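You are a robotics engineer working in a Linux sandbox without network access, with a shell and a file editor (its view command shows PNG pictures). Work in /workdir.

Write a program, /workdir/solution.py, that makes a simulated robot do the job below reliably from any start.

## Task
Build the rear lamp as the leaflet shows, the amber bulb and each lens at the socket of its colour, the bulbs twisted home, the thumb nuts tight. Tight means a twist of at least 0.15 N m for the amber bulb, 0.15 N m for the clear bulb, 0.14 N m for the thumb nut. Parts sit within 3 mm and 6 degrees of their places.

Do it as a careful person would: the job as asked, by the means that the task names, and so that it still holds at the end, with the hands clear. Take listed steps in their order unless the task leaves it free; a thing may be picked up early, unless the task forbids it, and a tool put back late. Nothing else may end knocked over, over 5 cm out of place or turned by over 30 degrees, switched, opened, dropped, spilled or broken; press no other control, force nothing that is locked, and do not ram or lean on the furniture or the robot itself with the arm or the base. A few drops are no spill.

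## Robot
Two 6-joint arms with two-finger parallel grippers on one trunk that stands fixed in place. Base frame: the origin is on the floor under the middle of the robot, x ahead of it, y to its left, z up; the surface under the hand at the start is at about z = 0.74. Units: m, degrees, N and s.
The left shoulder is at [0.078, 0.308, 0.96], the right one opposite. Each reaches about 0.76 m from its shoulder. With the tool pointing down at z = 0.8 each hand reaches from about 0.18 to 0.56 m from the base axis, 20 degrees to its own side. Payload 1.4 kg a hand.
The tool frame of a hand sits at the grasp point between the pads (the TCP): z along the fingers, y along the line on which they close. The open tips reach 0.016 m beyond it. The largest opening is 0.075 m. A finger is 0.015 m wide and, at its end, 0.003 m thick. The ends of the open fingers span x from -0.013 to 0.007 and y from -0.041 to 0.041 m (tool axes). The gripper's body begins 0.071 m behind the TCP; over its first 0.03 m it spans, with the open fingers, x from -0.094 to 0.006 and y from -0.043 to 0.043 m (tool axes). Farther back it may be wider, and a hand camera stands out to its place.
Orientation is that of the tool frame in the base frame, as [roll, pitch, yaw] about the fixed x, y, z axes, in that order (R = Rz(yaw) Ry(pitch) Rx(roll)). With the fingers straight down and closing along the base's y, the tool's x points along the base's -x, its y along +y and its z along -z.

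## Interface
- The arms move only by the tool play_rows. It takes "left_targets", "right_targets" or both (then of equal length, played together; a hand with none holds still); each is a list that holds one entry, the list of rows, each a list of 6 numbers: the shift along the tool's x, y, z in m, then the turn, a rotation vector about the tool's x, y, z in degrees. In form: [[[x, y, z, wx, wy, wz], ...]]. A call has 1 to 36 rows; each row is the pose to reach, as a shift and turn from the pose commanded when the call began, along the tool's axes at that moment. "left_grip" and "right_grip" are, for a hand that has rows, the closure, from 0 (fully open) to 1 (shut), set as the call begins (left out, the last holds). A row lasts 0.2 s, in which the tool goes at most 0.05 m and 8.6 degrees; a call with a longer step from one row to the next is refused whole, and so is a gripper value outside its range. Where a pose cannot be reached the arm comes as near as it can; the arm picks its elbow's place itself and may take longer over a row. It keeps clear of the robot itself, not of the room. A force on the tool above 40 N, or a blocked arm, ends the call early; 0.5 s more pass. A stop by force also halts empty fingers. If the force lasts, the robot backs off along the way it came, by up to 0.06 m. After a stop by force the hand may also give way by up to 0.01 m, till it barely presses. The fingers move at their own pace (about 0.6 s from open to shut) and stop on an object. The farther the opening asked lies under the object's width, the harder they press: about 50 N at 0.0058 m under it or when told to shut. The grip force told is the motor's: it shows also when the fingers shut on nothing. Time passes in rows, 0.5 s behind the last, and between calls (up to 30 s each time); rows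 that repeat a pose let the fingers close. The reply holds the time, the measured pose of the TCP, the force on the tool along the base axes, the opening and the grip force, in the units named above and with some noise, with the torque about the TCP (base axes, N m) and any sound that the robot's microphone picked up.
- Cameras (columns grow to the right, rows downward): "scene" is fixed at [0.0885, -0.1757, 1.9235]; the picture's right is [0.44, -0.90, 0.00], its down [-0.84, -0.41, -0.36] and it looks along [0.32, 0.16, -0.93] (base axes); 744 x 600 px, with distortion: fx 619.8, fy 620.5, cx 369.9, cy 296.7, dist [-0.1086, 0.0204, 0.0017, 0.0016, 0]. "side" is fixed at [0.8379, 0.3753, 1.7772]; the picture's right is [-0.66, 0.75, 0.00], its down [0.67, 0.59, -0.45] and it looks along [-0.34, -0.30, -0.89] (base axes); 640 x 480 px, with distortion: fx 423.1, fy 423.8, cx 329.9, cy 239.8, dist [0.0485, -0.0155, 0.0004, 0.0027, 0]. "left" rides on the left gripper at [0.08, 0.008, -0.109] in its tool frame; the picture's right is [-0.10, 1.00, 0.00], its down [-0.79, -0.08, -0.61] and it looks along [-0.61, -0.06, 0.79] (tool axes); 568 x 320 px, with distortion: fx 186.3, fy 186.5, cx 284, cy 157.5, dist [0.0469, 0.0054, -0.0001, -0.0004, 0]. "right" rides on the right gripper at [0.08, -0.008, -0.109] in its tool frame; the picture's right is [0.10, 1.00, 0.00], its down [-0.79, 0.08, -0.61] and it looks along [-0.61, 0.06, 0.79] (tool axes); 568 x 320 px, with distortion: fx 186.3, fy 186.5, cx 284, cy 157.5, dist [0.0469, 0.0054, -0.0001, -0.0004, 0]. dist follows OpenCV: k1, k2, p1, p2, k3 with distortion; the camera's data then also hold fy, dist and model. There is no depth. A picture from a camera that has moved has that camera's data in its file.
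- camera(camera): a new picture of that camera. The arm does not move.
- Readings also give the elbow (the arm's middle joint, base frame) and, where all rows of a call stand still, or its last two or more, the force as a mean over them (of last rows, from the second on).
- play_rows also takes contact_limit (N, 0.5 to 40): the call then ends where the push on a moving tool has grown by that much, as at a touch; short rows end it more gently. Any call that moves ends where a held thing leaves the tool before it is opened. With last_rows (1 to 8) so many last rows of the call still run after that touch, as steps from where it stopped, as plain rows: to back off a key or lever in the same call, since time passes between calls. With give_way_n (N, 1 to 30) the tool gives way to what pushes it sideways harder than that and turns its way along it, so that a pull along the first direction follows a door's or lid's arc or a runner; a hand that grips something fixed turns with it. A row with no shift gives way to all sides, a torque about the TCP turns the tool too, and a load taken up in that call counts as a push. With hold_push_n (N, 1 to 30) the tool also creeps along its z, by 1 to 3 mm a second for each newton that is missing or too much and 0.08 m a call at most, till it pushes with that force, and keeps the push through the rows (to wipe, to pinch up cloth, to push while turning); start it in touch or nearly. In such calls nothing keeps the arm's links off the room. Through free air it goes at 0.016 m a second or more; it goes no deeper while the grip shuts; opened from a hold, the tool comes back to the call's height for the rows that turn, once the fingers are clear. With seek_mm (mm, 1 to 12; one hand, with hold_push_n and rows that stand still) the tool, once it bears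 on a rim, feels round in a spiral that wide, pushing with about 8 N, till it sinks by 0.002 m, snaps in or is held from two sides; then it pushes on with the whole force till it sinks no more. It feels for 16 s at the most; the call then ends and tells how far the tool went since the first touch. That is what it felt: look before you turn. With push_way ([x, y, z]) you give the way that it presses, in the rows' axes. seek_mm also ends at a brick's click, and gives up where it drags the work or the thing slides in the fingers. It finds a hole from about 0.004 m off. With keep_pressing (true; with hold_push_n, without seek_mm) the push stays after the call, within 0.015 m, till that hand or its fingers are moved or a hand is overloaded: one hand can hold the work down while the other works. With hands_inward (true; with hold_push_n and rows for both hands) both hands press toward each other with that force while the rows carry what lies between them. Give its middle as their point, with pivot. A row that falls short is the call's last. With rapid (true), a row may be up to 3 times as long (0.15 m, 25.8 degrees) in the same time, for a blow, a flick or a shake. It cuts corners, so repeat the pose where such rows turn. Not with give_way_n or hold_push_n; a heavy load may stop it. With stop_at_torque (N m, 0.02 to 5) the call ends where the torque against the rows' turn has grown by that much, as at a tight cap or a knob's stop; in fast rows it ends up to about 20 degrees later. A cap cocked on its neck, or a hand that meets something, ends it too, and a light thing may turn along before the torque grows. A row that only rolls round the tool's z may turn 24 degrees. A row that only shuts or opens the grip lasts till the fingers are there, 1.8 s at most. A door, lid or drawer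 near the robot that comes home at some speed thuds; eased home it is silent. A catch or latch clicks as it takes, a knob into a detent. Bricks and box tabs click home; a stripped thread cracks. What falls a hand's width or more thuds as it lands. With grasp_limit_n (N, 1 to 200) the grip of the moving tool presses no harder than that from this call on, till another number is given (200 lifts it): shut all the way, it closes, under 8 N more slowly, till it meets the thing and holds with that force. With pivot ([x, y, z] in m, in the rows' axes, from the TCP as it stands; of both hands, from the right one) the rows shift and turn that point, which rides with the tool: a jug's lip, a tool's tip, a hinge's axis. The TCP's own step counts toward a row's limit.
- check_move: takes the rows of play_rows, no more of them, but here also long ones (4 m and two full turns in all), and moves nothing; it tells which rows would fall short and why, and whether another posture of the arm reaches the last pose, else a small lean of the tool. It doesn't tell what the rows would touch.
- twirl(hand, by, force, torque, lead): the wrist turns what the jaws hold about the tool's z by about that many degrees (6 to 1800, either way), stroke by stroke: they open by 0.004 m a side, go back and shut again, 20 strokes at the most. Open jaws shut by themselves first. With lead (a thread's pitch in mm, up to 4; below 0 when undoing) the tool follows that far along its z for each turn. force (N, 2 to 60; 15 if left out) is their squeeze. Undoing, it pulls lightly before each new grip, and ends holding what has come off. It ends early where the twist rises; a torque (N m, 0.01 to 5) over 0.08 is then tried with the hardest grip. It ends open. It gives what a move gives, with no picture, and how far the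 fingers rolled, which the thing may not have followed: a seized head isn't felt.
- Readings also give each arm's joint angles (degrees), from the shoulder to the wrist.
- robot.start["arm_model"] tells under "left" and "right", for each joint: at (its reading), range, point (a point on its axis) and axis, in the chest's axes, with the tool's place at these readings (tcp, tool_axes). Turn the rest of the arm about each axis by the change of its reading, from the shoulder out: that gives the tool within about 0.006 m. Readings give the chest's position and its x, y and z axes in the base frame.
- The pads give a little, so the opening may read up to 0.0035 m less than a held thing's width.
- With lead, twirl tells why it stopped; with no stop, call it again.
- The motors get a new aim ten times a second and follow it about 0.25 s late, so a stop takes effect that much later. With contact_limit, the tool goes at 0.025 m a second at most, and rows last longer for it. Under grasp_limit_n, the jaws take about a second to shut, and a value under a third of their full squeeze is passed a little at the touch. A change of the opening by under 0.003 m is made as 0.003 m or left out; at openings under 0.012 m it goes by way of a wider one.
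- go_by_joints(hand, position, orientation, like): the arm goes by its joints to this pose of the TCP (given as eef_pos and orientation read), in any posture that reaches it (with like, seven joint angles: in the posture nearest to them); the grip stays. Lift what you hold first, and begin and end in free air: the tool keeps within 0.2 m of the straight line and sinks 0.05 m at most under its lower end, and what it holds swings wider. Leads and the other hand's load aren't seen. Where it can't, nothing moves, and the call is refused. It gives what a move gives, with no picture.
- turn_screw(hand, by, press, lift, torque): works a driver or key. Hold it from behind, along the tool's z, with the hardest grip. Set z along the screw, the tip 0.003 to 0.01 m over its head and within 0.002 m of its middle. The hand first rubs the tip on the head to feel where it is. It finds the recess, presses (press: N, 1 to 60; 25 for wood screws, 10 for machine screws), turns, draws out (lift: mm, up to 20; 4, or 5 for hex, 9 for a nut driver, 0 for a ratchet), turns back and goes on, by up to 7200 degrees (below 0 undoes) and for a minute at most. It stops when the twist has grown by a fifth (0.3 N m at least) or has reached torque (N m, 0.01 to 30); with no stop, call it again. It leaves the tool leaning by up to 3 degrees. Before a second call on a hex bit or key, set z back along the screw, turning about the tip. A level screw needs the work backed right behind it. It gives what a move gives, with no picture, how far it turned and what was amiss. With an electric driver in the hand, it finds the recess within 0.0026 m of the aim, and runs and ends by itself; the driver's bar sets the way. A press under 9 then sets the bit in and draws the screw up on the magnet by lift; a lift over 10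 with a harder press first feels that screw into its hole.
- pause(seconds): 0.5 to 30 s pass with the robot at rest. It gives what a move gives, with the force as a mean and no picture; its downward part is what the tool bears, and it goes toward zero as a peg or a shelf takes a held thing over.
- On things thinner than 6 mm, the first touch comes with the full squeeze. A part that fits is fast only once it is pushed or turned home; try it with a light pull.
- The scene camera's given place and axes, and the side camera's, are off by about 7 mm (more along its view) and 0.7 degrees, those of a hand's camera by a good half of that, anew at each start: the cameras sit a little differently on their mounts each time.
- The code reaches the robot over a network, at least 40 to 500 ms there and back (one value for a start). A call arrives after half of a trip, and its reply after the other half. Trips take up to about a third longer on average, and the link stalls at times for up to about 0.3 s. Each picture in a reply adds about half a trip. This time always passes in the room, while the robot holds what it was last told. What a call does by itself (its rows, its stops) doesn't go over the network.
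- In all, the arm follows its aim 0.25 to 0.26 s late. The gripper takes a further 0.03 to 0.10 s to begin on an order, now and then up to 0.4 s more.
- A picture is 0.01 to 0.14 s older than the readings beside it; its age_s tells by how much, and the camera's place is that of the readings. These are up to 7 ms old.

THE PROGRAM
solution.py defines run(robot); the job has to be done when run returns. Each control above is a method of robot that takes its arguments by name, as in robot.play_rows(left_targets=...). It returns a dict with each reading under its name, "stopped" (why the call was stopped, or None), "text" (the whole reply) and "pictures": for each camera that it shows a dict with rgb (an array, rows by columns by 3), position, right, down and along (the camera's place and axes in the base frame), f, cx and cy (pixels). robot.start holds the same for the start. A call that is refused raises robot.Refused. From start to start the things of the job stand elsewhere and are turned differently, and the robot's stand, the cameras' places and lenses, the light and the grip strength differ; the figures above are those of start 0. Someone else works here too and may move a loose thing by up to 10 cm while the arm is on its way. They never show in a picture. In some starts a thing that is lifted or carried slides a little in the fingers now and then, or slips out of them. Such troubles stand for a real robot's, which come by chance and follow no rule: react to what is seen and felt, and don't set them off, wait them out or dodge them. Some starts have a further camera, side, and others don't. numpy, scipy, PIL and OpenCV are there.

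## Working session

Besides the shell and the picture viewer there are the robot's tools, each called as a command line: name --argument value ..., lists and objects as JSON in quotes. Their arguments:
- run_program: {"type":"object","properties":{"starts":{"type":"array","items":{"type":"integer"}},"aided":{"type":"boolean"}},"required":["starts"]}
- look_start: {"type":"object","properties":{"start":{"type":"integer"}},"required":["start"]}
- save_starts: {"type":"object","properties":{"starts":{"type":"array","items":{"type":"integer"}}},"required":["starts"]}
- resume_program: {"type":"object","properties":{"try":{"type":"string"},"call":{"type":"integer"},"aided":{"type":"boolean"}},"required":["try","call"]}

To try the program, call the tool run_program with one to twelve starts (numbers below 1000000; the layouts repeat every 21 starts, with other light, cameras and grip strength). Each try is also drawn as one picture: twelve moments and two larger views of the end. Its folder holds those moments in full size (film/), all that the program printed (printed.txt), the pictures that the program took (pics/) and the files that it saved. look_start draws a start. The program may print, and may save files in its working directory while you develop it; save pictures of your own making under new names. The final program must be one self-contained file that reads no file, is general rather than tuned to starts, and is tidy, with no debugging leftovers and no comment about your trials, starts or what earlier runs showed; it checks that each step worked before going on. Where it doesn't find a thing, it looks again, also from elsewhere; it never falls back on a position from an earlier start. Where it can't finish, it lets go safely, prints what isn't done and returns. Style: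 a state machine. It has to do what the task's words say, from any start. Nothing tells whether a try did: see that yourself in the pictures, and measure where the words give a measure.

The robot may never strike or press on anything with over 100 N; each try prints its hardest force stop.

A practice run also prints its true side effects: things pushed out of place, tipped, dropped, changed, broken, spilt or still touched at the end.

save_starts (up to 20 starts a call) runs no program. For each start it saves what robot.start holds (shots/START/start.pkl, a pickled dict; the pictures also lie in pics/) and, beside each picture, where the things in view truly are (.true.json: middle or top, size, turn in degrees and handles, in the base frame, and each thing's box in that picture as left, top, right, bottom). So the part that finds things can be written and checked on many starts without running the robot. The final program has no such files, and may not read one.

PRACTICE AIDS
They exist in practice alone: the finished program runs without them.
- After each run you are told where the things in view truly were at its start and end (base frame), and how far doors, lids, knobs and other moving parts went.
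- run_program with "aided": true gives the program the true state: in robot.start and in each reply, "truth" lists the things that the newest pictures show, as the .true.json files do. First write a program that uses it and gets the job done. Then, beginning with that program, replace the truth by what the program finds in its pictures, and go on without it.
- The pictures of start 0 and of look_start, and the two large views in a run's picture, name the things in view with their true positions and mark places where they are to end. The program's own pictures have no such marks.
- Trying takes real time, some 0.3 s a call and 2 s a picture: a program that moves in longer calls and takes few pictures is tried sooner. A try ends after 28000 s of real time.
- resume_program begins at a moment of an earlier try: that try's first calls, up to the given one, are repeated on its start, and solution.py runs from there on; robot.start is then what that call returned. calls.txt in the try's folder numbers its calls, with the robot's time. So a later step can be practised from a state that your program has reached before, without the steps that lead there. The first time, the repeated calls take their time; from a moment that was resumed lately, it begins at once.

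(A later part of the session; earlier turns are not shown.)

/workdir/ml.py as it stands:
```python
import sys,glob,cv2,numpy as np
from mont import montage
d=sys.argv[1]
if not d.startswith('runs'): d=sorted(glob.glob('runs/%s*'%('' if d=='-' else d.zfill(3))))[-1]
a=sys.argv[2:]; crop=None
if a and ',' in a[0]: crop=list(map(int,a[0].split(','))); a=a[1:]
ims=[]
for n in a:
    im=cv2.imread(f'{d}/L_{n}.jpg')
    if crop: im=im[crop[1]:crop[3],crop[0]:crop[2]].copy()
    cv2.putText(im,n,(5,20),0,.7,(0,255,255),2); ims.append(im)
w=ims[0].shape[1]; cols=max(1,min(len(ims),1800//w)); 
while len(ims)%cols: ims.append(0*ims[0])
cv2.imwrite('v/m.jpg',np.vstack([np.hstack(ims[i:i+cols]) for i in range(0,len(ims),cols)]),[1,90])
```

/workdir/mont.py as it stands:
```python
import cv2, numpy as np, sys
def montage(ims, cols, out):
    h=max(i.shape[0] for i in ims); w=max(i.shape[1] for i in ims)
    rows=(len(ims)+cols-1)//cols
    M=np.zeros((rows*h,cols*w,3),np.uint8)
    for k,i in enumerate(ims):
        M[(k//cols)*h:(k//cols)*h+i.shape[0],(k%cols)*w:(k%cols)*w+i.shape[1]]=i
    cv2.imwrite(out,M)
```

```bash
cd /workdir; ls -la --time-style=full-iso runs/038_*/log.txt runs/038_*/ck_0.pkl; grep -v "^  L" runs/038_start1/log.txt | cut -c1-220 | head -130
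```

```text
-rw-r--r-- 1 agent agent 454577 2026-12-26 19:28:28.285341701 +0000 runs/038_start1/ck_0.pkl
-rw-r--r-- 1 agent agent  13914 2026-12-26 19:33:16.796055799 +0000 runs/038_start1/log.txt
-rw-r--r-- 1 agent agent 454577 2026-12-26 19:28:29.037807949 +0000 runs/038_start2/ck_0.pkl
-rw-r--r-- 1 agent agent  14218 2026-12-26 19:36:40.885026665 +0000 runs/038_start2/log.txt
-rw-r--r-- 1 agent agent 454577 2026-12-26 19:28:28.477760008 +0000 runs/038_start3/ck_0.pkl
-rw-r--r-- 1 agent agent  20034 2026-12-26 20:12:11.274476007 +0000 runs/038_start3/log.txt
START  @0 t0
CALIBRATE  @6 t12
  survey scene [ 376. -572.  630.] leaflet  | housing e[-6,36,0] | seal e[-4,39,0] | bezel e[-5,36,0] | reflector block  | bulb block  | red lens e[-9,38,0] | amber lens e[-10,43,0] | clear lens e[-6,30,0] | reflector e[
  survey scene [ 380. -608.  600.] leaflet  | housing e[1,5,0] | seal e[2,8,0] | bezel e[-3,2,0] | reflector block  | bulb block  | red lens e[-5,10,0] | amber lens e[-8,11,0] | clear lens e[-4,-1,0] | reflector e[8,12,-
SURVEY  @28 t55
INSPECT housing @28 t55
INSPECT red lens @31 t64
INSPECT thumb nut @33 t66
INSPECT clear lens @35 t68
INSPECT amber lens @37 t70
INSPECT bezel @39 t72
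INSPECT reflector @41 t74
INSPECT clear bulb @45 t86
INSPECT amber bulb @47 t89
INSPECT reflector @49 t92
INSPECT clear bulb @51 t96
INSPECT reflector @53 t99
INSPECT seal @55 t103
HAUL reflector @57 t106
  pick red lens [ 455.2 -107.5  759.1] right cost 0.7 lean 10 pitch 10 -> [ 470. -548.  740.]
  settled [1.4 1.3 2.1] 0
  shut 57.8 13.5 z30
  release red lens off [0.  0.  1.3] tilt 0.2 F [ 1.9 -2.   4.5]
HAUL reflector @74 t140
  pick thumb nut [ 533.9 -190.5  746.8] right cost 2.8 lean 15 pitch 15 -> [ 570. -278.  740.]
  settled [ 0.1  0.8 -0.6] 1
  shut 18.7 19.2 z20
  release thumb nut off [0.  0.  0.8] tilt 0.7 F [ 0.8 -0.4  2. ]
HAUL reflector @93 t166
  pick thumb nut [ 435.7 -175.3  746.9] right cost 2.0 lean 0 pitch 0 -> [ 470. -408.  740.]
  settled [ 0.4 -0.1  0.9] 0
  shut 19.0 16.7 z21
  release thumb nut off [0.  0.  0.4] tilt 0.3 F [-0.7 -0.7  0.9]
HAUL reflector @110 t189
  pull -0.138 [ -51.8 -193.2]
  shut 5.3 20.9 z53
INSPECT housing @121 t212
HAUL reflector @126 t217
  pull -0.138 [  -0. -110.]
  shut 5.3 21.3 z52
INSPECT housing @138 t236
HAUL reflector @141 t239
  pull 0.138 [-141.4  141.4]
  shut 5.3 20.4 z51
INSPECT housing @154 t260
HAUL reflector @157 t264
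FETCH reflector @157 t264
  pick reflector [512.6 119.6 756.2] left cost 2.1 lean 15 pitch 15 -> [458.8 -12.9 751. ]
  settled [-1.   0.  -1.9] 1
  shut 52.1 10.4 z37
FIT reflector @170 t291
  settled [-0.6 -0.1 -2.3] 0
  release reflector off [0.1 0.4 2.4] tilt 0.2 F [0.6 0.8 3.5]
CHECK reflector @177 t303
  seated 0.93 d0.6 [-0.   0.3 -0.3] t0
  astray 0.94 d0.9 [-0.3  0.1 -0.6] t1
FETCH reflector @180 t305
  pick reflector [568.8 289.3 764.4] left cost 2.7 lean 30 pitch 30 -> [456.9 -87.5 751.3]
  settled [ 1.4 -0.5  2. ] 0
  shut 53.0 9.6 z49
FIT reflector @191 t319
  settled [ 0.2  0.2 -0.6] 0
  release reflector off [0.2 0.  1. ] tilt 0.0 F [-1.3  1.3  3.2]
CHECK reflector @198 t332
  seated 0.93 d0.8 [ 0.3 -0.4  0.3] t1
  astray 0.91 d1.4 [ 0.8 -0.4  0.7] t1
FETCH reflector @201 t335
  pick reflector [686.5 498.7 756.1] left cost 4.3 lean 45 pitch 45 -> [ 453.4 -161.8  751.4]
  settled [-0.2 -1.6 -2. ] 3
  shut 53.5 12.6 z36
FIT reflector @214 t356
  settled [ 0.1 -0.2 -1.4] 0
  release reflector off [0.8 0.3 0.5] tilt 0.2 F [-0.8  1.6  4.4]
CHECK reflector @221 t372
  seated 0.90 d0.7 [ 0.3 -0.1 -0.2] t0
  astray 0.90 d0.7 [ 0.3 -0.1 -0.2] t1
FETCH amber bulb @224 t375
  pick amber bulb [494.  299.2 768.1] left cost 2.3 lean 40 pitch 40 -> [ 449.9 -159.7  754.3]
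  settled [-0.2 -0.4  0.1] 0
  shut 24.0 12.3 z47
FIT amber bulb @236 t390
  settled [-0.6  0.5  0.2] 2
  release amber bulb off [-2.1 -4.8  4.4] tilt 1.6 F [ 0.2 -0.5  2.1]
TURN amber bulb @245 t408
  turn amber bulb right 0 130 -90
  ** turn: the housing is not where it was
RECOVER amber bulb @254 t427
INSPECT housing @256 t430
TURN amber bulb @259 t434
  turn amber bulb right 0 130 -90
  ** turn: the housing is not where it was
RECOVER amber bulb @266 t442
INSPECT housing @268 t446
TURN amber bulb @271 t449
  turn amber bulb right 0 130 -90
  shut 24.0 49.8 z60
  torque 4 8 6 6 16 21 23 55 w 24.0 turned 94
FETCH clear bulb @289 t471
  pick clear bulb [454.6 429.8 751.1] left cost 3.8 lean 37 pitch 45 -> [462.5 -13.2 754.6]
  settled [ 0.1  0.3 -0.1] 0
  shut 24.2 10.9 z21
FIT clear bulb @302 t494
  settled [-0.8 -0.4 -1.6] 2
  release clear bulb off [-1.7 -4.9  2.9] tilt 1.1 F [ 0.4 -0.7  2.5]
TURN clear bulb @312 t516
  turn clear bulb right 8 136 -64
  shut 24.0 50.0 z57
  torque 9 5 8 11 17 21 23 27 17 29 43 w 24.0 turned 106
FETCH clear bulb @333 t551
  pick clear bulb [389.4 141.7 751.1] left cost 7.8 lean 22 pitch 60 -> [453.7 -87.  754.1]
  settled [ 1.5 -1.2  2. ] 0
  shut 24.0 10.1 z23
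FIT clear bulb @345 t574
  settled [ 0.6  0.6 -0. ] 1
  stir [ 4.9 -4.  14.9] [-2.5  2.   5.7]
  release clear bulb off [-2.1 -4.5  2.2] tilt 1.4 F [ 3.2 -3.7 -2.7]
TURN clear bulb @355 t601
  turn clear bulb right 0 140 -80
  shut 23.5 49.5 z62
  torque 2 6 4 7 18 20 19 57 w 23.5 turned 94
FETCH seal @374 t633
  pick seal [736.4 281.6 757.5] left cost 7.1 lean 48 pitch 48 -> [436.6 -81.7 790.1]
  settled [ 1.  -0.5  1.5] 0
  shut 17.3 21.8 z29
FIT seal @385 t654
  settled [-0.5 -0.  -2. ] 2
  ** fit: the left arm stopped: stopped in row 6 (left hand): the held thing left the tool; the commanded pose is now the measured one
RECOVER seal @392 t668
INSPECT seal @394 t671
FETCH seal @399 t687
```

```bash
cd /workdir && awk '/^FETCH seal @374/,0' runs/038_start1/log.txt | cut -c1-260 | head -40; tail -1 runs/038_start1/log.txt; echo; awk '/^TURN amber bulb @245/,/^FETCH clear/' runs/038_start1/log.txt | cut -c1-260
```

```text
FETCH seal @374 t633
  pick seal [736.4 281.6 757.5] left cost 7.1 lean 48 pitch 48 -> [436.6 -81.7 790.1]
  L378 seal 0.98/664e[-1,8,0]
  L380 seal 0.95/634e[-2,8,0]
  settled [ 1.  -0.5  1.5] 0
  shut 17.3 21.8 z29
  L385 seal 0.93/561e[-2,8,1]t1/1
FIT seal @385 t654
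  L387 housing 0.69~0.70/653e[-2,10,0] | seal 0.94/561e[-2,11,-1]t2/2
  L389 housing? 0.62/650e[-2,10,0] | seal 0.96/560e[-2,11,0]t1/1
  settled [-0.5 -0.  -2. ] 2
  ** fit: the left arm stopped: stopped in row 6 (left hand): the held thing left the tool; the commanded pose is now the measured one
RECOVER seal @392 t668
INSPECT seal @394 t671
  L399 housing? 0.46/603e[-2,9,0] | seal 0.00>0.90/385e[-3,11,-7]
FETCH seal @399 t687
  ** fetch: there is no way to bring the seal to its seat
RECOVER seal @399 t687
HAUL seal @401 t691
FETCH seal @401 t691
  ** fetch: there is no way to bring the seal to its seat
RECOVER seal @401 t691
HAUL seal @402 t692
FETCH seal @402 t692
  ** fetch: there is no way to bring the seal to its seat
RECOVER seal @402 t692
HAUL seal @403 t693
FETCH seal @403 t693
  ** fetch: there is no way to bring the seal to its seat
RECOVER seal @403 t693
HAUL seal @404 t694
FETCH seal @404 t694
  ** fetch: there is no way to bring the seal to its seat
RECOVER seal @404 t694
HAUL seal @405 t695
FETCH seal @405 t695
  ** fetch: there is no way to bring the seal to its seat
RECOVER seal @405 t695
HAUL seal @406 t696
FETCH seal @406 t696
END END calls 424 t 722.1 real 289 cpu 53 setbacks 25

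TURN amber bulb @245 t408
  turn amber bulb right 0 130 -90
  L252 housing 0.63~0.64/512e[0,10,0]
  L254 housing? 0.53~0.53/437e[0,10,0]
  ** turn: the housing is not where it was
RECOVER amber bulb @254 t427
INSPECT housing @256 t430
  L259 housing 0.80~0.81/718e[-3,11,0]
TURN amber bulb @259 t434
  turn amber bulb right 0 130 -90
  L264 housing 0.70~0.70/523e[-2,10,0]
  L266 housing? 0.54>0.55/424e[-2,10,0]
  ** turn: the housing is not where it was
RECOVER amber bulb @266 t442
INSPECT housing @268 t446
  L271 housing 0.82~0.82/709e[-4,11,0]
TURN amber bulb @271 t449
  turn amber bulb right 0 130 -90
  L275 housing 0.66~0.65/520e[-3,10,0]
  L277 housing 0.53>0.57/428e[-2,10,0]
  shut 24.0 49.8 z60
  torque 4 8 6 6 16 21 23 55 w 24.0 turned 94
FETCH clear bulb @289 t471
```

View /workdir/runs/038_start1/film.png

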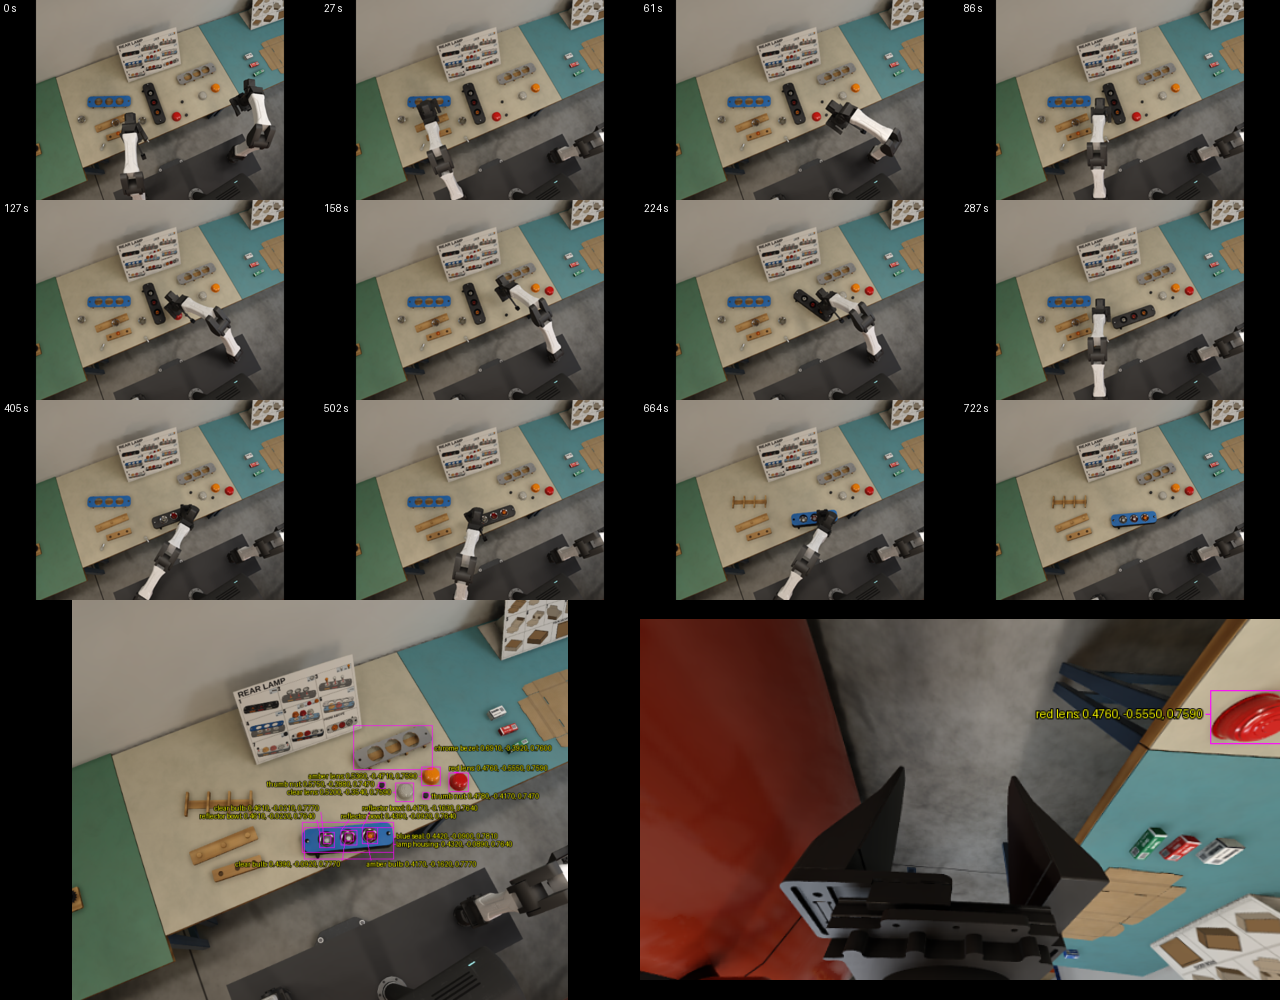

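```bash
cd /workdir && python3 ml.py runs/038_start1 254 389 399 266; grep -n "38[5-9]\|39[0-3]" runs/038_start1/calls.txt | cut -c1-250 | head -12
```

```text
231:231 385.5 s play_rows
232:232 386.4 s play_rows
233:233 387.2 s play_rows
234:234 387.9 s play_rows
235:235 389.9 s play_rows
236:236 389.9 s camera
385:385 653.7 s camera
386:386 659.4 s play_rows
387:387 659.5 s camera
388:388 661.9 s play_rows
389:389 661.9 s camera
390:390 664.4 s play_rows
```

View /workdir/v/m.jpg

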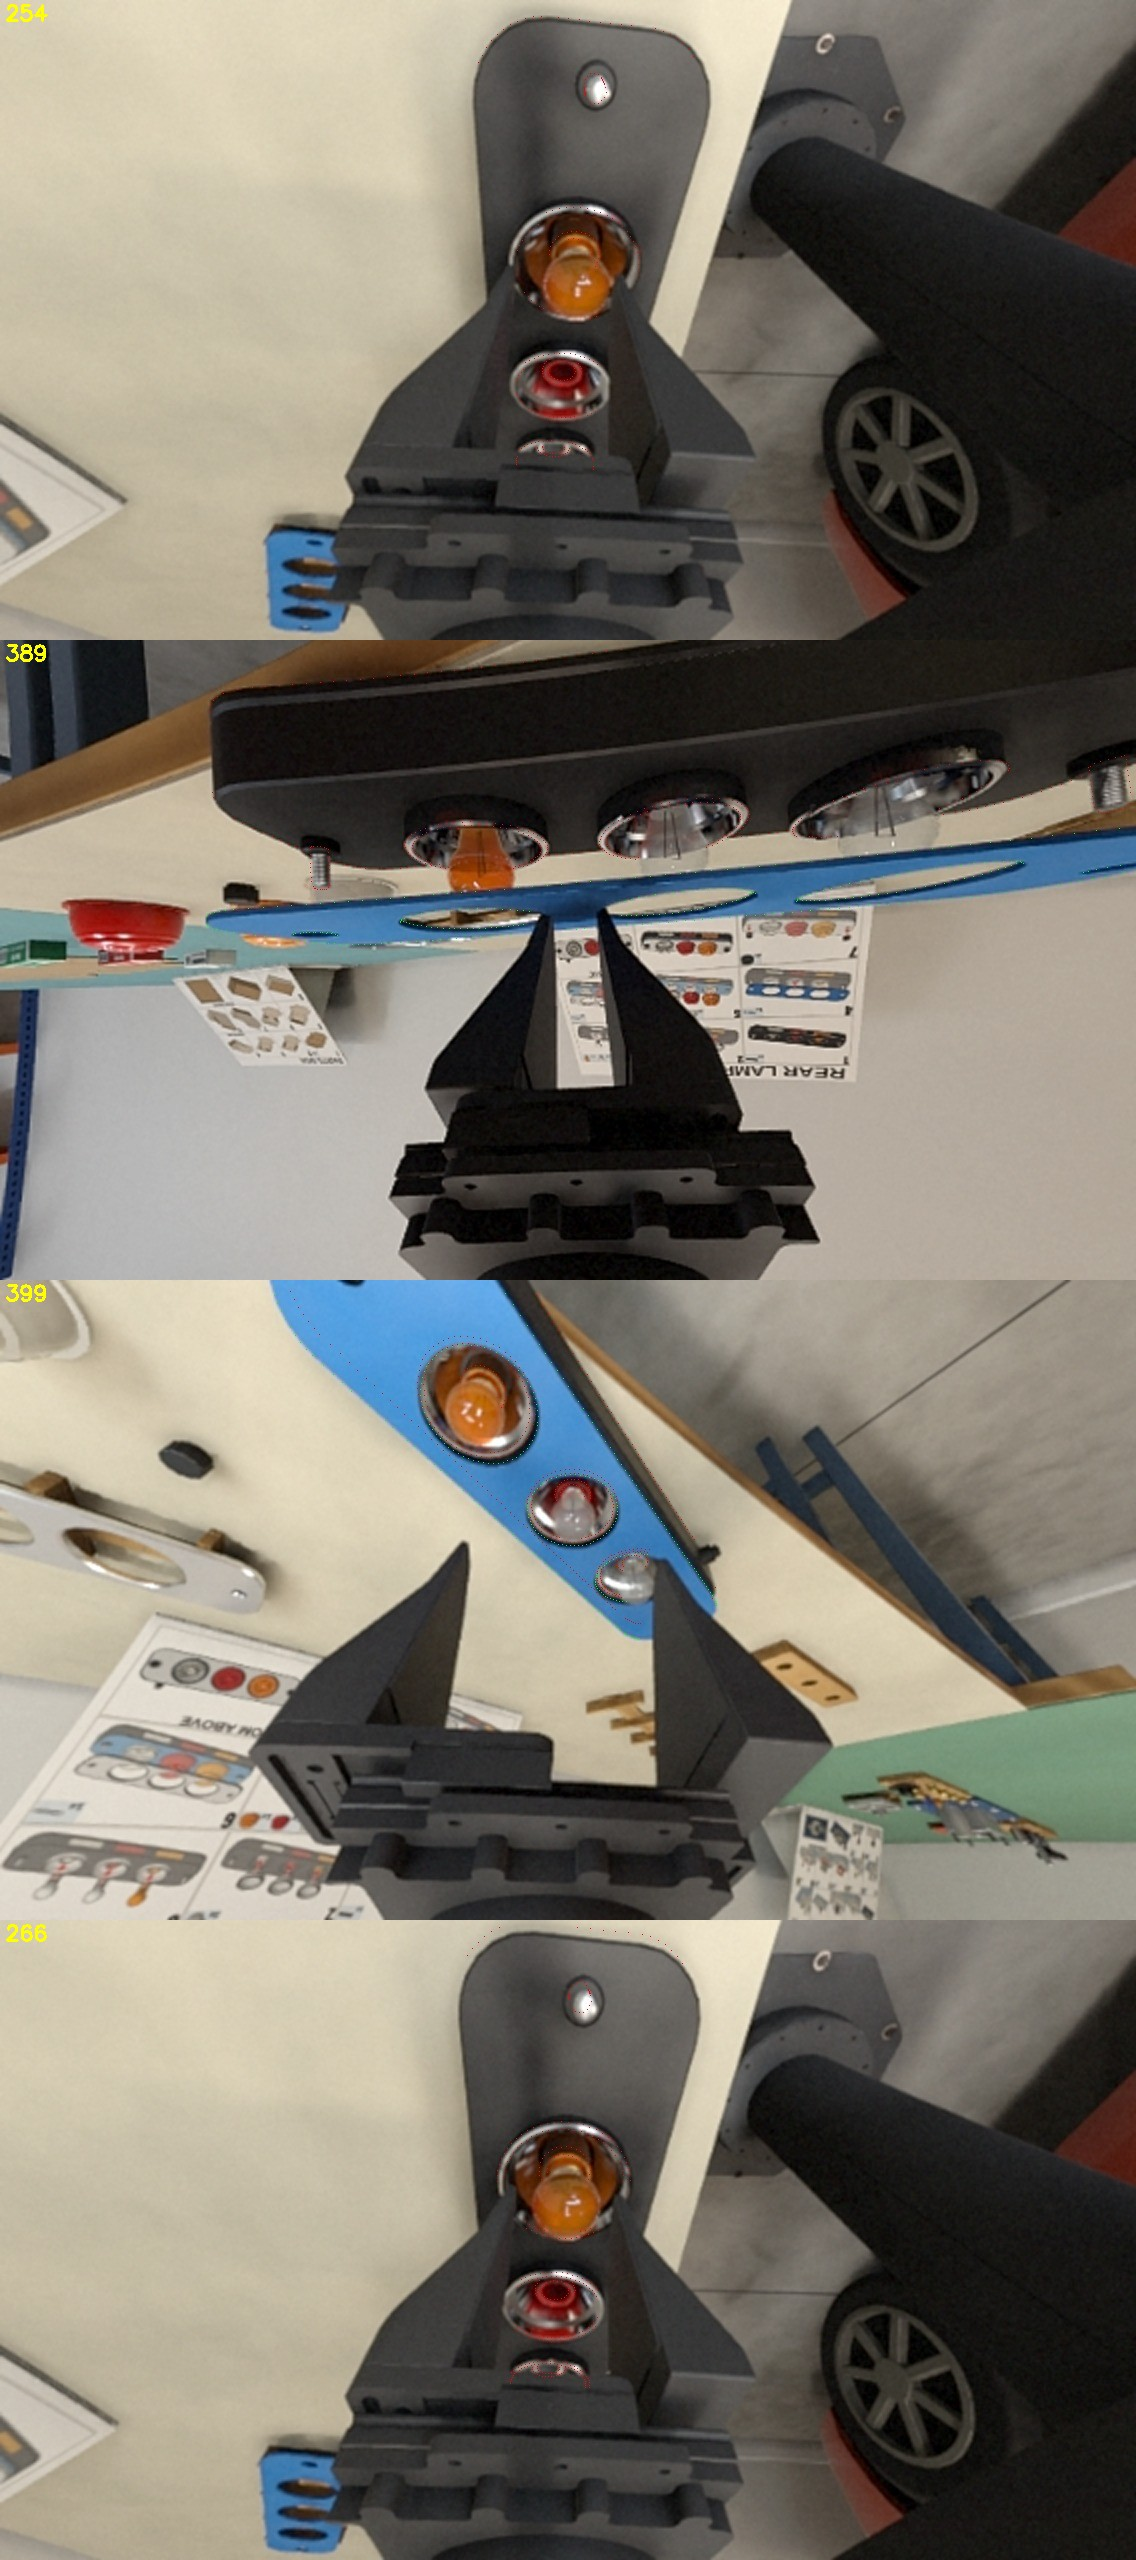

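```bash
cd /workdir && awk '/^HAUL/,0' runs/038_start2/log.txt | cut -c1-200 | awk '/no way/{n++} n<1' | tail -n 62; tail -1 runs/038_start2/log.txt
```

```text
  pick reflector [423.6 380.6 755.7] left cost 1.8 lean 17 pitch 5 -> [445.8  29.8 750.9]
  L196 refl 0.66>0.77/168e[-3,1,0]
FETCH reflector @197 t334
  pick reflector [422.1 378.3 756. ] left cost 1.8 lean 5 pitch 5 -> [445.9  29.8 750.9]
  L199 seal 0.75/110e[-1,4,-1] | refl 0.64~0.71/163e[-2,1,0]
  L201 refl 0.59~0.73/184e[-2,1,0]
  settled [1.  1.4 0.3] 0
  shut 52.8 10.4 z38
  L206 refl 0.71~0.70/142e[-2,3,1]t0/2
FIT reflector @206 t346
  L208 housing 0.77~0.78/158e[-1,2,0] | refl 0.74~0.76/139e[0,3,1]t2/1
  L210 housing 0.72/160e[-1,2,0] | refl 0.75~0.80/138e[-1,2,0]t2/0
  settled [ 0.8 -0.   0.9] 2
  release reflector off [-0.1  1.3  0.8] tilt 0.3 F [-0.5  0.4  3.7]
CHECK reflector @215 t366
  seated 0.96 d0.6 [0.1 0.2 0.3] t0
  astray 0.96 d0.6 [0.1 0.2 0.4] t0
  L218 refl 0.81/131e[0,3,0] | housing 0.95/311e[0,2,0] | refl 0.96~0.96/152e[-1,3,1]
FETCH reflector @218 t369
  pick reflector [610.9 131.6 755.8] left cost 2.7 lean 30 pitch 30 -> [458.2 -43.7 751.4]
  L221 seal 0.98/326e[-1,3,-1] | refl 0.74/91e[-2,4,0] | refl 0.80~0.84/167e[0,3,0]
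  L223 seal 0.97/290e[-1,3,-1] | refl? 0.59/90e[-2,4,0] | refl 0.71~0.80/164e[0,2,0]
  settled [-0.1  1.7  0.8] 0
  shut 52.8 10.3 z37
  L228 refl 0.64~0.66/123e[0,3,2]t1/1
FIT reflector @228 t383
  L230 housing 0.88/357e[-1,2,0] | refl 0.78~0.86/121e[1,2,0]t1/1
  L232 housing 0.84/443e[-1,2,0] | refl 0.80/123e[0,2,0]t1/1
  settled [-0.1 -0.3  0.6] 3
  release reflector off [1.5 1.9 2.9] tilt 0.4 F [0.7 0.9 2.8]
CHECK reflector @238 t402
  seated 0.94 d0.6 [-0.2  0.2 -0. ] t1
  astray 0.94 d0.7 [-0.1  0.2 -0.1] t1
  L241 housing 0.77~0.77/584e[-2,2,0] | refl 0.94~0.94/152e[-2,2,1]
FETCH reflector @241 t404
  pick reflector [708.4 109.1 756.3] left cost 6.6 lean 50 pitch 50 -> [ 467.1 -117.4  751.4]
  L244 refl 0.57>0.61/161e[-2,4,0]
  L246 refl 0.60~0.63/150e[-3,4,0]
  settled [-0.2  1.5 -2.2] 0
  shut 52.6 14.2 z35
  L251 refl 0.98/55e[0,2,4]t0/4
FIT reflector @251 t419
  L253 bezel 0.77/161e[1,4,0] | red lens? 0.67/62e[1,2,0] | nut 0.93/56e[0,2,0] | housing 0.68~0.69/618e[0,2,0] | refl? 0.34>0.42/29e[-1,2,1]t3/1
  L255 housing? 0.58/442e[0,2,0] | bezel? 0.64/116e[1,3,0] | red lens 0.88/39e[1,3,0] | nut? 0.68/83e[0,2,0] | refl? 0.00>0.41/117e[1,3,1]t3/0
  settled [-0.1  0.2 -1.4] 4
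  stir [ 8.  -1.7 20.3] [-1.7  0.9  5.4]
  L264 housing? 0.57/459e[0,2,0] | bezel? 0.64/120e[1,3,0] | red lens? 0.62/41e[1,3,0] | nut? 0.62/88e[0,2,0] | refl? 0.14>0.44/30e[4,1,1]t22/0
  settled [ 0.6 -0.1  0.5] 1
  stir [ 6.5  0.2 22.2] [-2.3  2.2  7.6]
  L270 housing? 0.54/454e[0,2,0] | bezel? 0.66/119e[1,3,0] | red lens? 0.38/42e[1,3,0] | nut? 0.68/89e[0,2,0] | refl? 0.00>0.28/30e[9,1,-3]t50/0
  settled [ 0.3  0.8 -1.8] 1
  stir [ 6.7  0.9 19.7] [-1.2  1.2  5.8]
  ** fit: the reflector does not go in
RECOVER reflector @274 t476
  L277 red lens 0.79/105e[1,2,0] | refl? 0.28~0.09/28e[10,-7,-8]t73/1
  release reflector off [0.  0.  0.8] tilt 0.4 F [ 1.2 -0.9  3. ]
  L281 refl? 0.31>0.54/50e[9,-8,-5]t61/0
INSPECT reflector @281 t488
  L284 refl? 0.25>0.57/35e[9,-8,-5]t61/0
  L286 bezel 0.83/89e[1,3,-1] | refl? 0.20>0.77/27e[9,-8,-5]t61/0
  L288 refl 0.30>1.00/34e[5,-3,-2]t61/59
FETCH reflector @288 t501
END END calls 316 t 746.2 real 492 cpu 293 setbacks 25
```

```bash
cd /workdir && awk '/^FETCH .*bulb/,0' runs/038_start3/log.txt | cut -c1-200 | awk '/no way/{n++} n<1' | sed 's/ | \(seal\|bezel\|refl\|nut\|red lens\|clear lens\|amber lens\)[^|]*//g' | head -150; tail -1 runs/038_start3/log.txt
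```

```text
FETCH amber bulb @174 t331
  pick clear bulb [331.1 284.  768.8] left cost 1.1 lean 0 pitch 0 -> [396.3  -4.2 754.7]
  L179 housing 0.87/433e[1,1,0] | clear bulb 0.94/44e[-2,0,0]
  L181 housing 0.77/354e[1,2,0] | clear bulb 0.79~0.79/54e[-2,0,0]
  settled [-0.3  0.5  0.7] 0
  shut 24.6 15.2 z52
  L186 clear bulb 0.74~0.76/46e[0,-1,-1]t1/2
FIT clear bulb @186 t350
  L188 housing 0.79~0.78/630e[1,1,0] | clear bulb 0.80~0.82/43e[1,-1,-2]t1/1
  L190 housing 0.71/620e[1,1,0] | clear bulb 0.80~0.71/44e[1,0,-1]t1/1
  settled [ 0.5 -0.4  1.2] 1
  release clear bulb off [-0.7 -0.1 -1.6] tilt 0.2 F [ 0.3 -0.5  5. ]
TURN clear bulb @194 t367
  turn clear bulb left 0 68 -152
  L197 nut 1.00/48e[2,1,0] | housing 0.66~0.68/591e[0,1,0]
  L199 nut 1.00/64e[2,1,0] | housing 0.57~0.61/604e[0,0,0]
  shut 24.2 46.5 z61
  torque 5 8 5 9 18 24 19 42 w 24.2 turned 94
FETCH amber bulb @211 t392
  pick clear bulb [330.6  53.7 751.1] right cost 3.5 lean 42 pitch 40 -> [455.7  36.9 754.6]
  L216 housing? 0.61/428e[0,-1,0] | clear bulb 0.83/69e[-1,-1,0]t82/82
  !! 217 right hand out of reach, approached as far as the arm can: row 1 (row 1: the arm would meet the robot's body; short by 0.013 m and 5.0 degrees)
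  L218 housing? 0.60/426e[0,-1,0] | clear bulb 0.86/68e[-1,-1,0]t82/82
  !! 220 right hand out of reach, approached as far as the arm can: row 1 (row 1: the arm would meet the robot's body; short by 0.011 m and 1.0 degrees)
  !! 222 right hand out of reach, approached as far as the arm can: row 1 (row 1: the arm would meet the robot's body; short by 0.026 m and 3.0 degrees)
  !! 224 right hand out of reach, approached as far as the arm can: row 1 (row 1: the arm would meet the robot's body; short by 0.028 m and 3.0 degrees)
  !! 226 right hand out of reach, approached as far as the arm can: row 1 (row 1: the arm would meet the robot's body; short by 0.03 m and 3.0 degrees)
  !! 228 right hand out of reach, approached as far as the arm can: row 1 (row 1: the arm would meet the robot's body; short by 0.032 m and 3.0 degrees)
  !! 230 right hand out of reach, approached as far as the arm can: row 1 (row 1: the arm would meet the robot's body; short by 0.033 m and 3.0 degrees)
  settled [ -4.3 -14.4  63.9] 10
  ** fetch: the fingers did not get down to the clear bulb
RECOVER clear bulb @230 t420
INSPECT clear bulb @233 t424
  L238 housing 0.89/294e[0,0,0] | clear bulb 0.83~0.87/64e[0,-1,0]t82/82
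FETCH amber bulb @238 t443
  pick clear bulb [330.8  54.  750.9] right cost 3.6 lean 42 pitch 40 -> [455.2  38.3 754.7]
  L244 housing? 0.66/420e[0,0,0] | clear bulb 0.92/63e[0,0,0]t82/82
  !! 245 right hand out of reach, approached as far as the arm can: row 1 (row 1: the arm would meet the robot's body; short by 0.012 m and 4.0 degrees)
  L246 housing 0.70/412e[-1,0,0] | clear bulb 0.91/62e[0,0,0]t82/82
  !! 248 right hand out of reach, approached as far as the arm can: row 1 (row 1: the arm would meet the robot's body; short by 0.012 m and 1.0 degrees)
  !! 250 right hand out of reach, approached as far as the arm can: row 1 (row 1: the arm would meet the robot's body; short by 0.027 m and 5.0 degrees)
  !! 252 right hand out of reach, approached as far as the arm can: row 1 (row 1: the arm would meet the robot's body; short by 0.03 m and 5.0 degrees)
  !! 254 right hand out of reach, approached as far as the arm can: row 1 (row 1: the arm would meet the robot's body; short by 0.03 m and 5.0 degrees)
  !! 256 right hand out of reach, approached as far as the arm can: row 1 (row 1: the arm would meet the robot's body; short by 0.033 m and 5.0 degrees)
  !! 258 right hand out of reach, approached as far as the arm can: row 1 (row 1: the arm would meet the robot's body; short by 0.035 m and 5.0 degrees)
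  settled [ -6.6 -20.6  61.9] 10
  ** fetch: the fingers did not get down to the clear bulb
RECOVER clear bulb @258 t475
INSPECT clear bulb @261 t479
  L265 housing 0.91/283e[-1,0,0] | clear bulb 0.84~0.84/62e[-1,-1,0]t82/82
FETCH amber bulb @265 t493
  pick clear bulb [330.3  54.1 750.8] right cost 3.5 lean 42 pitch 40 -> [454.5  37.9 754.9]
  !! 270 right hand out of reach, approached as far as the arm can: row 12 (row 12: the arm would meet the robot's body; short by 0.016 m and 6.0 degrees)
  L271 housing? 0.68/449e[-1,0,0] | clear bulb 0.93/65e[0,-2,0]t82/82
  !! 273 right hand out of reach, approached as far as the arm can: row 2 (row 2: the arm would meet the robot's body; short by 0.014 m and 1.0 degrees)
  L274 housing? 0.67/458e[-1,0,0] | clear bulb 0.89/66e[0,-2,0]t82/82
  !! 276 right hand out of reach, approached as far as the arm can: row 1 (row 1: the arm would meet the robot's body; short by 0.009 m and 1.0 degrees)
  !! 278 right hand out of reach, approached as far as the arm can: row 1 (row 1: the arm would meet the robot's body; short by 0.024 m and 3.0 degrees)
  !! 280 right hand out of reach, approached as far as the arm can: row 1 (row 1: the arm would meet the robot's body; short by 0.026 m and 3.0 degrees)
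  !! 282 right hand out of reach, approached as far as the arm can: row 1 (row 1: the arm would meet the robot's body; short by 0.027 m and 3.0 degrees)
  !! 284 right hand out of reach, approached as far as the arm can: row 1 (row 1: the arm would meet the robot's body; short by 0.029 m and 3.0 degrees)
  !! 286 right hand out of reach, approached as far as the arm can: row 1 (row 1: the arm would meet the robot's body; short by 0.032 m and 3.0 degrees)
  settled [ -5.4 -12.3  66.2] 10
  ** fetch: the fingers did not get down to the clear bulb
RECOVER clear bulb @286 t527
INSPECT clear bulb @289 t531
  L293 housing 0.90/286e[0,0,0] | clear bulb 0.79>0.87/62e[0,-1,-1]t82/82
FETCH amber bulb @293 t545
  pick amber bulb [269.4 221.5 751.1] right cost 3.7 lean 42 pitch 40 -> [334.6 -47.4 754.9]
  L299 seal 0.94/137e[-3,2,0] | amber bulb 0.97/61e[-2,-1,0]t82/82
  L301 amber bulb 0.96/56e[-2,-1,0]t82/82
  settled [ 1.8 -0.6  0.5] 0
  shut 24.2 11.0 z21
  L307 amber bulb 1.00/24e[-2,0,1]t81/81
FIT amber bulb @307 t574
  L309 housing 0.82/643e[0,0,0] | amber bulb 0.85/27e[3,-1,-3]t1/1
  L311 housing 0.80/782e[0,0,0]| nut 1.00/31e[2,1,0] | amber bulb 0.47>1.00/29e[4,0,10]t1/8
  settled [0.1 0.3 0.3] 5
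  stir [ 5.7 -0.1 21.4] [-0.7 -2.5  8.3]
  L321 housing 0.70/859e[-1,0,0]| nut 1.00/26e[2,1,0] | amber bulb 0.66~0.68/26e[4,1,8]t11/2
  settled [-0.6  0.1  2.8] 2
  stir [ 3.5 -3.1 21.4] [-0.7 -2.6  8.4]
  settled [ 0.5 -0.1 -3. ] 0
  L330 housing 0.72/861e[0,0,0]| nut 1.00/33e[2,1,0] | amber bulb? 0.33>0.72/25e[5,1,6]t13/0
  stir [ 0.8 -0.3 23.5] [-1.4 -2.1  4.9]
  ** fit: the amber bulb does not go in
RECOVER amber bulb @333 t639
  L337 bezel 0.82/152e[4,4,-1]| nut 0.92/36e[2,1,0] | amber bulb? 0.32>0.84/24e[-5,4,-1]t81/82
  release amber bulb off [ 0.  0. -0.] tilt 0.4 F [-2.6 -0.1  1.9]
  L341 bezel 0.86/153e[3,5,-1]| amber bulb 0.83>0.99/65e[3,1,-1]t81/82
FETCH amber bulb @341 t659
  pick clear bulb [330.5  54.4 750.1] right cost 4.0 lean 42 pitch 40 -> [454.3  38.1 755. ]
  !! 343 right hand out of reach, approached as far as the arm can: row 14 (row 14: the arm would meet the robot's body; short by 0.01 m and 1.0 degrees)
  L344 housing? 0.67/457e[0,0,0] | clear bulb 0.80~0.80/70e[0,-1,-1]t82/83
  !! 346 right hand out of reach, approached as far as the arm can: row 1 (row 1: the arm would meet the robot's body; short by 0.011 m and 1.0 degrees)
  L347 housing? 0.67/457e[0,0,0] | clear bulb 0.83/69e[0,-1,-1]t82/83
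  !! 349 right hand out of reach, approached as far as the arm can: row 1 (row 1: the arm would meet the robot's body; short by 0.012 m and 1.0 degrees)
  !! 351 right hand out of reach, approached as far as the arm can: row 1 (row 1: the arm would meet the robot's body; short by 0.03 m and 1.0 degrees)
  !! 353 right hand out of reach, approached as far as the arm can: row 1 (row 1: the arm would meet the robot's body; short by 0.032 m and 1.0 degrees)
  !! 355 right hand out of reach, approached as far as the arm can: row 1 (row 1: the arm would meet the robot's body; short by 0.034 m and 1.0 degrees)
  !! 357 right hand out of reach, approached as far as the arm can: row 1 (row 1: the arm would meet the robot's body; short by 0.035 m and 1.0 degrees)
  !! 359 right hand out of reach, approached as far as the arm can: row 1 (row 1: the arm would meet the robot's body; short by 0.039 m and 1.0 degrees)
  settled [-6.9 -5.  75.7] 10
  ** fetch: the fingers did not get down to the clear bulb
RECOVER clear bulb @359 t680
INSPECT clear bulb @362 t684
  L366 clear bulb 0.88~0.90/61e[0,-1,-2]t82/83
FETCH amber bulb @366 t698
  pick clear bulb [331.4  54.2 748.9] right cost 4.9 lean 43 pitch 40 -> [454.3  38.1 755. ]
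  !! 371 right hand out of reach, approached as far as the arm can: row 12 (row 12: the arm would meet the robot's body; short by 0.011 m and 3.0 degrees)
  L372 housing? 0.68/465e[0,0,0] | clear bulb 0.85/63e[1,0,-2]t82/83
  !! 374 right hand out of reach, approached as far as the arm can: row 2 (row 2: the arm would meet the robot's body; short by 0.006 m and 1.0 degrees)
  L375 housing? 0.67/471e[0,0,0] | clear bulb 0.89/64e[1,0,-2]t82/83
  !! 377 right hand out of reach, approached as far as the arm can: row 2 (row 2: the arm would meet the robot's body; short by 0.007 m and 1.0 degrees)
  !! 379 right hand out of reach, approached as far as the arm can: row 1 (row 1: the arm would meet the robot's body; short by 0.021 m and 3.0 degrees)
  settled [-0.1  2.  -1.1] 7
  shut 24.2 9.7 z17
  L388 clear bulb 0.94/23e[-1,1,-1]t83/83
FIT clear bulb @388 t740
  L390 seal 1.00/284e[-3,2,0] | housing 0.85/600e[1,0,0] | clear bulb 0.88/23e[0,2,-1]t3/1
  L392 housing 0.81/680e[1,0,0]| clear bulb 0.78~0.63/25e[1,2,-2]t2/1
  settled [-0.4 -0.7 -2.6] 2
  stir [ 1.4  1.9 15.8] [-3.4  0.5  3.9]
  release clear bulb off [ 3.2 -0.  -1.2] tilt 0.8 F [-0.2 -0.4  2.7]
TURN clear bulb @398 t768
  turn clear bulb left 8 66 -144
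  L405 seal 1.00/142e[-3,2,0] | housing 0.59~0.61/457e[-1,0,0]
  L407 seal 0.95/119e[-3,2,0] | housing 0.57~0.52/457e[-1,0,0]
  shut 29.8 39.4 z61
  ** turn: the clear bulb is not in its seat
RECOVER clear bulb @412 t795
  torque -3 w 29.8 turned 0
INSPECT clear bulb @414 t798
  L417 housing? 0.39/870e[4,-8,0]| clear bulb 0.79>0.76/63e[5,4,3]t0/82
FETCH amber bulb @417 t803
  pick amber bulb [ 561.7 -113.7  750. ] right cost 4.9 lean 37 pitch 45 -> [333.7 -48.2 754.9]
  L423 bezel 0.87/214e[4,3,-1]| amber bulb 0.97/65e[5,-1,-2]t81/82
  L425 bezel 0.93/211e[3,3,-1]| amber bulb 0.93/61e[6,-1,-2]t81/82
  settled [ 1.   0.3 -0.4] 2
  shut 24.2 15.2 z19
  L433 amber bulb 1.00/23e[6,0,-1]t81/80
FIT amber bulb @433 t839
  L436 housing 0.43>0.71/545e[-1,0,0] | amber bulb 0.82/23e[2,0,-6]t3/2
  L438 housing? 0.70/710e[-1,0,0]| nut 1.00/39e[2,0,0] | amber bulb 1.00/23e[1,0,-6]t3/1
  settled [0.3 0.8 0.4] 3
  release amber bulb off [ 3.8 -0.9  0.8] tilt 1.4 F [0.5 0.2 2. ]
TURN amber bulb @444 t867
  turn amber bulb right 0 153 -67
  L447 housing 0.72~0.71/794e[0,-1,0]
  L449 housing 0.66~0.66/810e[1,-1,0]
END END calls 484 t 1487.4 real 2623 cpu 2243 setbacks 25
```

View /workdir/runs/038_start3/film.png

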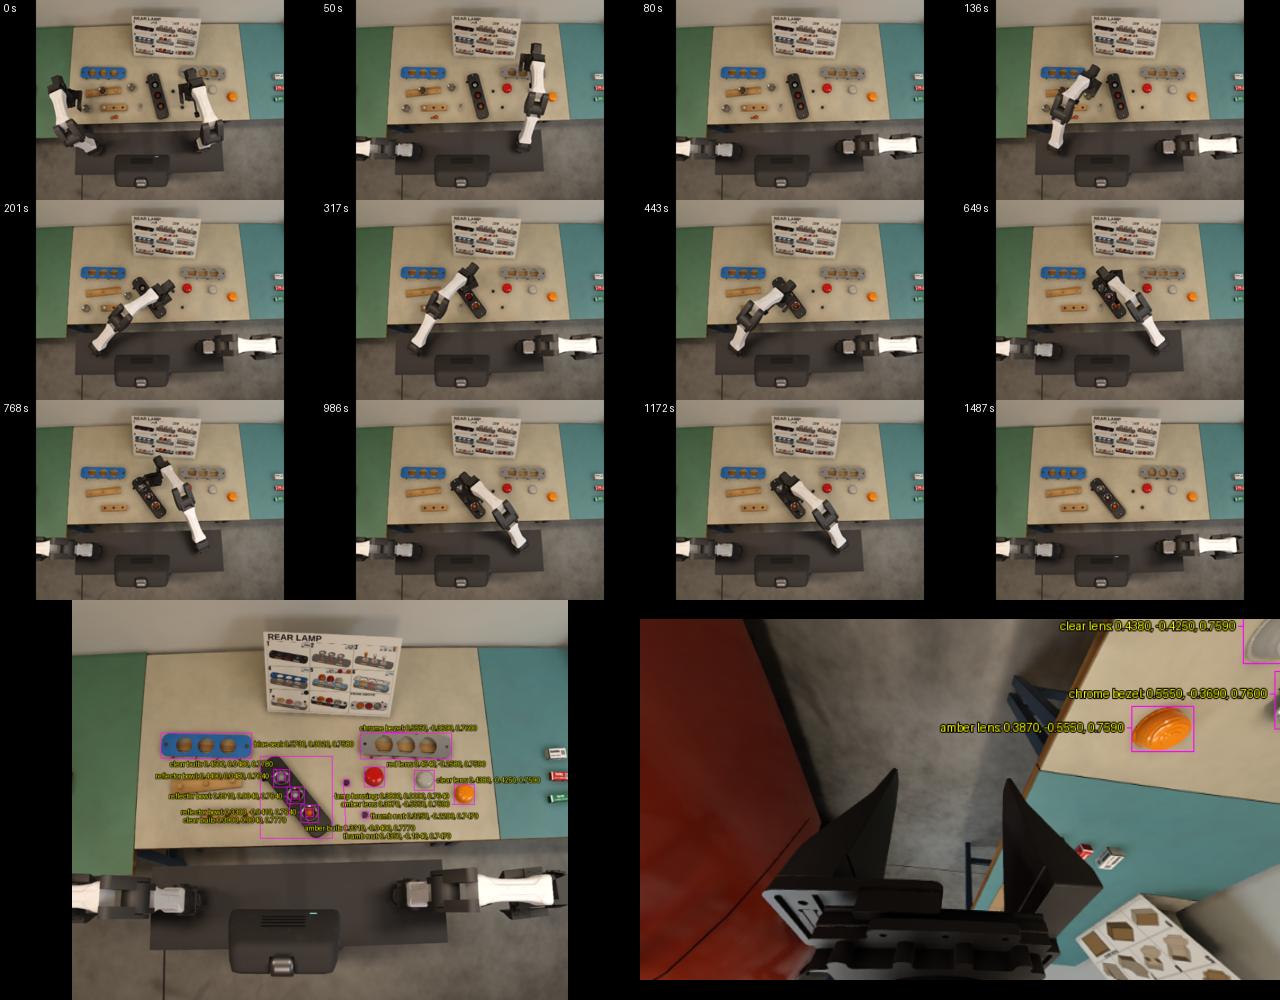

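```bash
cd /workdir && python3 - <<'E'
import cv2,numpy as np
ims=[]
for d,n in [(3,307),(3,309),(3,311),(3,321),(3,392),(3,407),(3,417),(2,251),(2,255),(2,264),(2,246),(3,436)]:
    im=cv2.imread(f'runs/038_start{d}/L_{n}.jpg')[60:460,290:850].copy(); cv2.putText(im,f'{d}:{n}',(5,20),0,.7,(0,255,255),2); ims.append(im)
cv2.imwrite('v/m.jpg',np.vstack([np.hstack(ims[i:i+3]) for i in range(0,12,3)]),[1,90])
E
```

```text
(no output)
```

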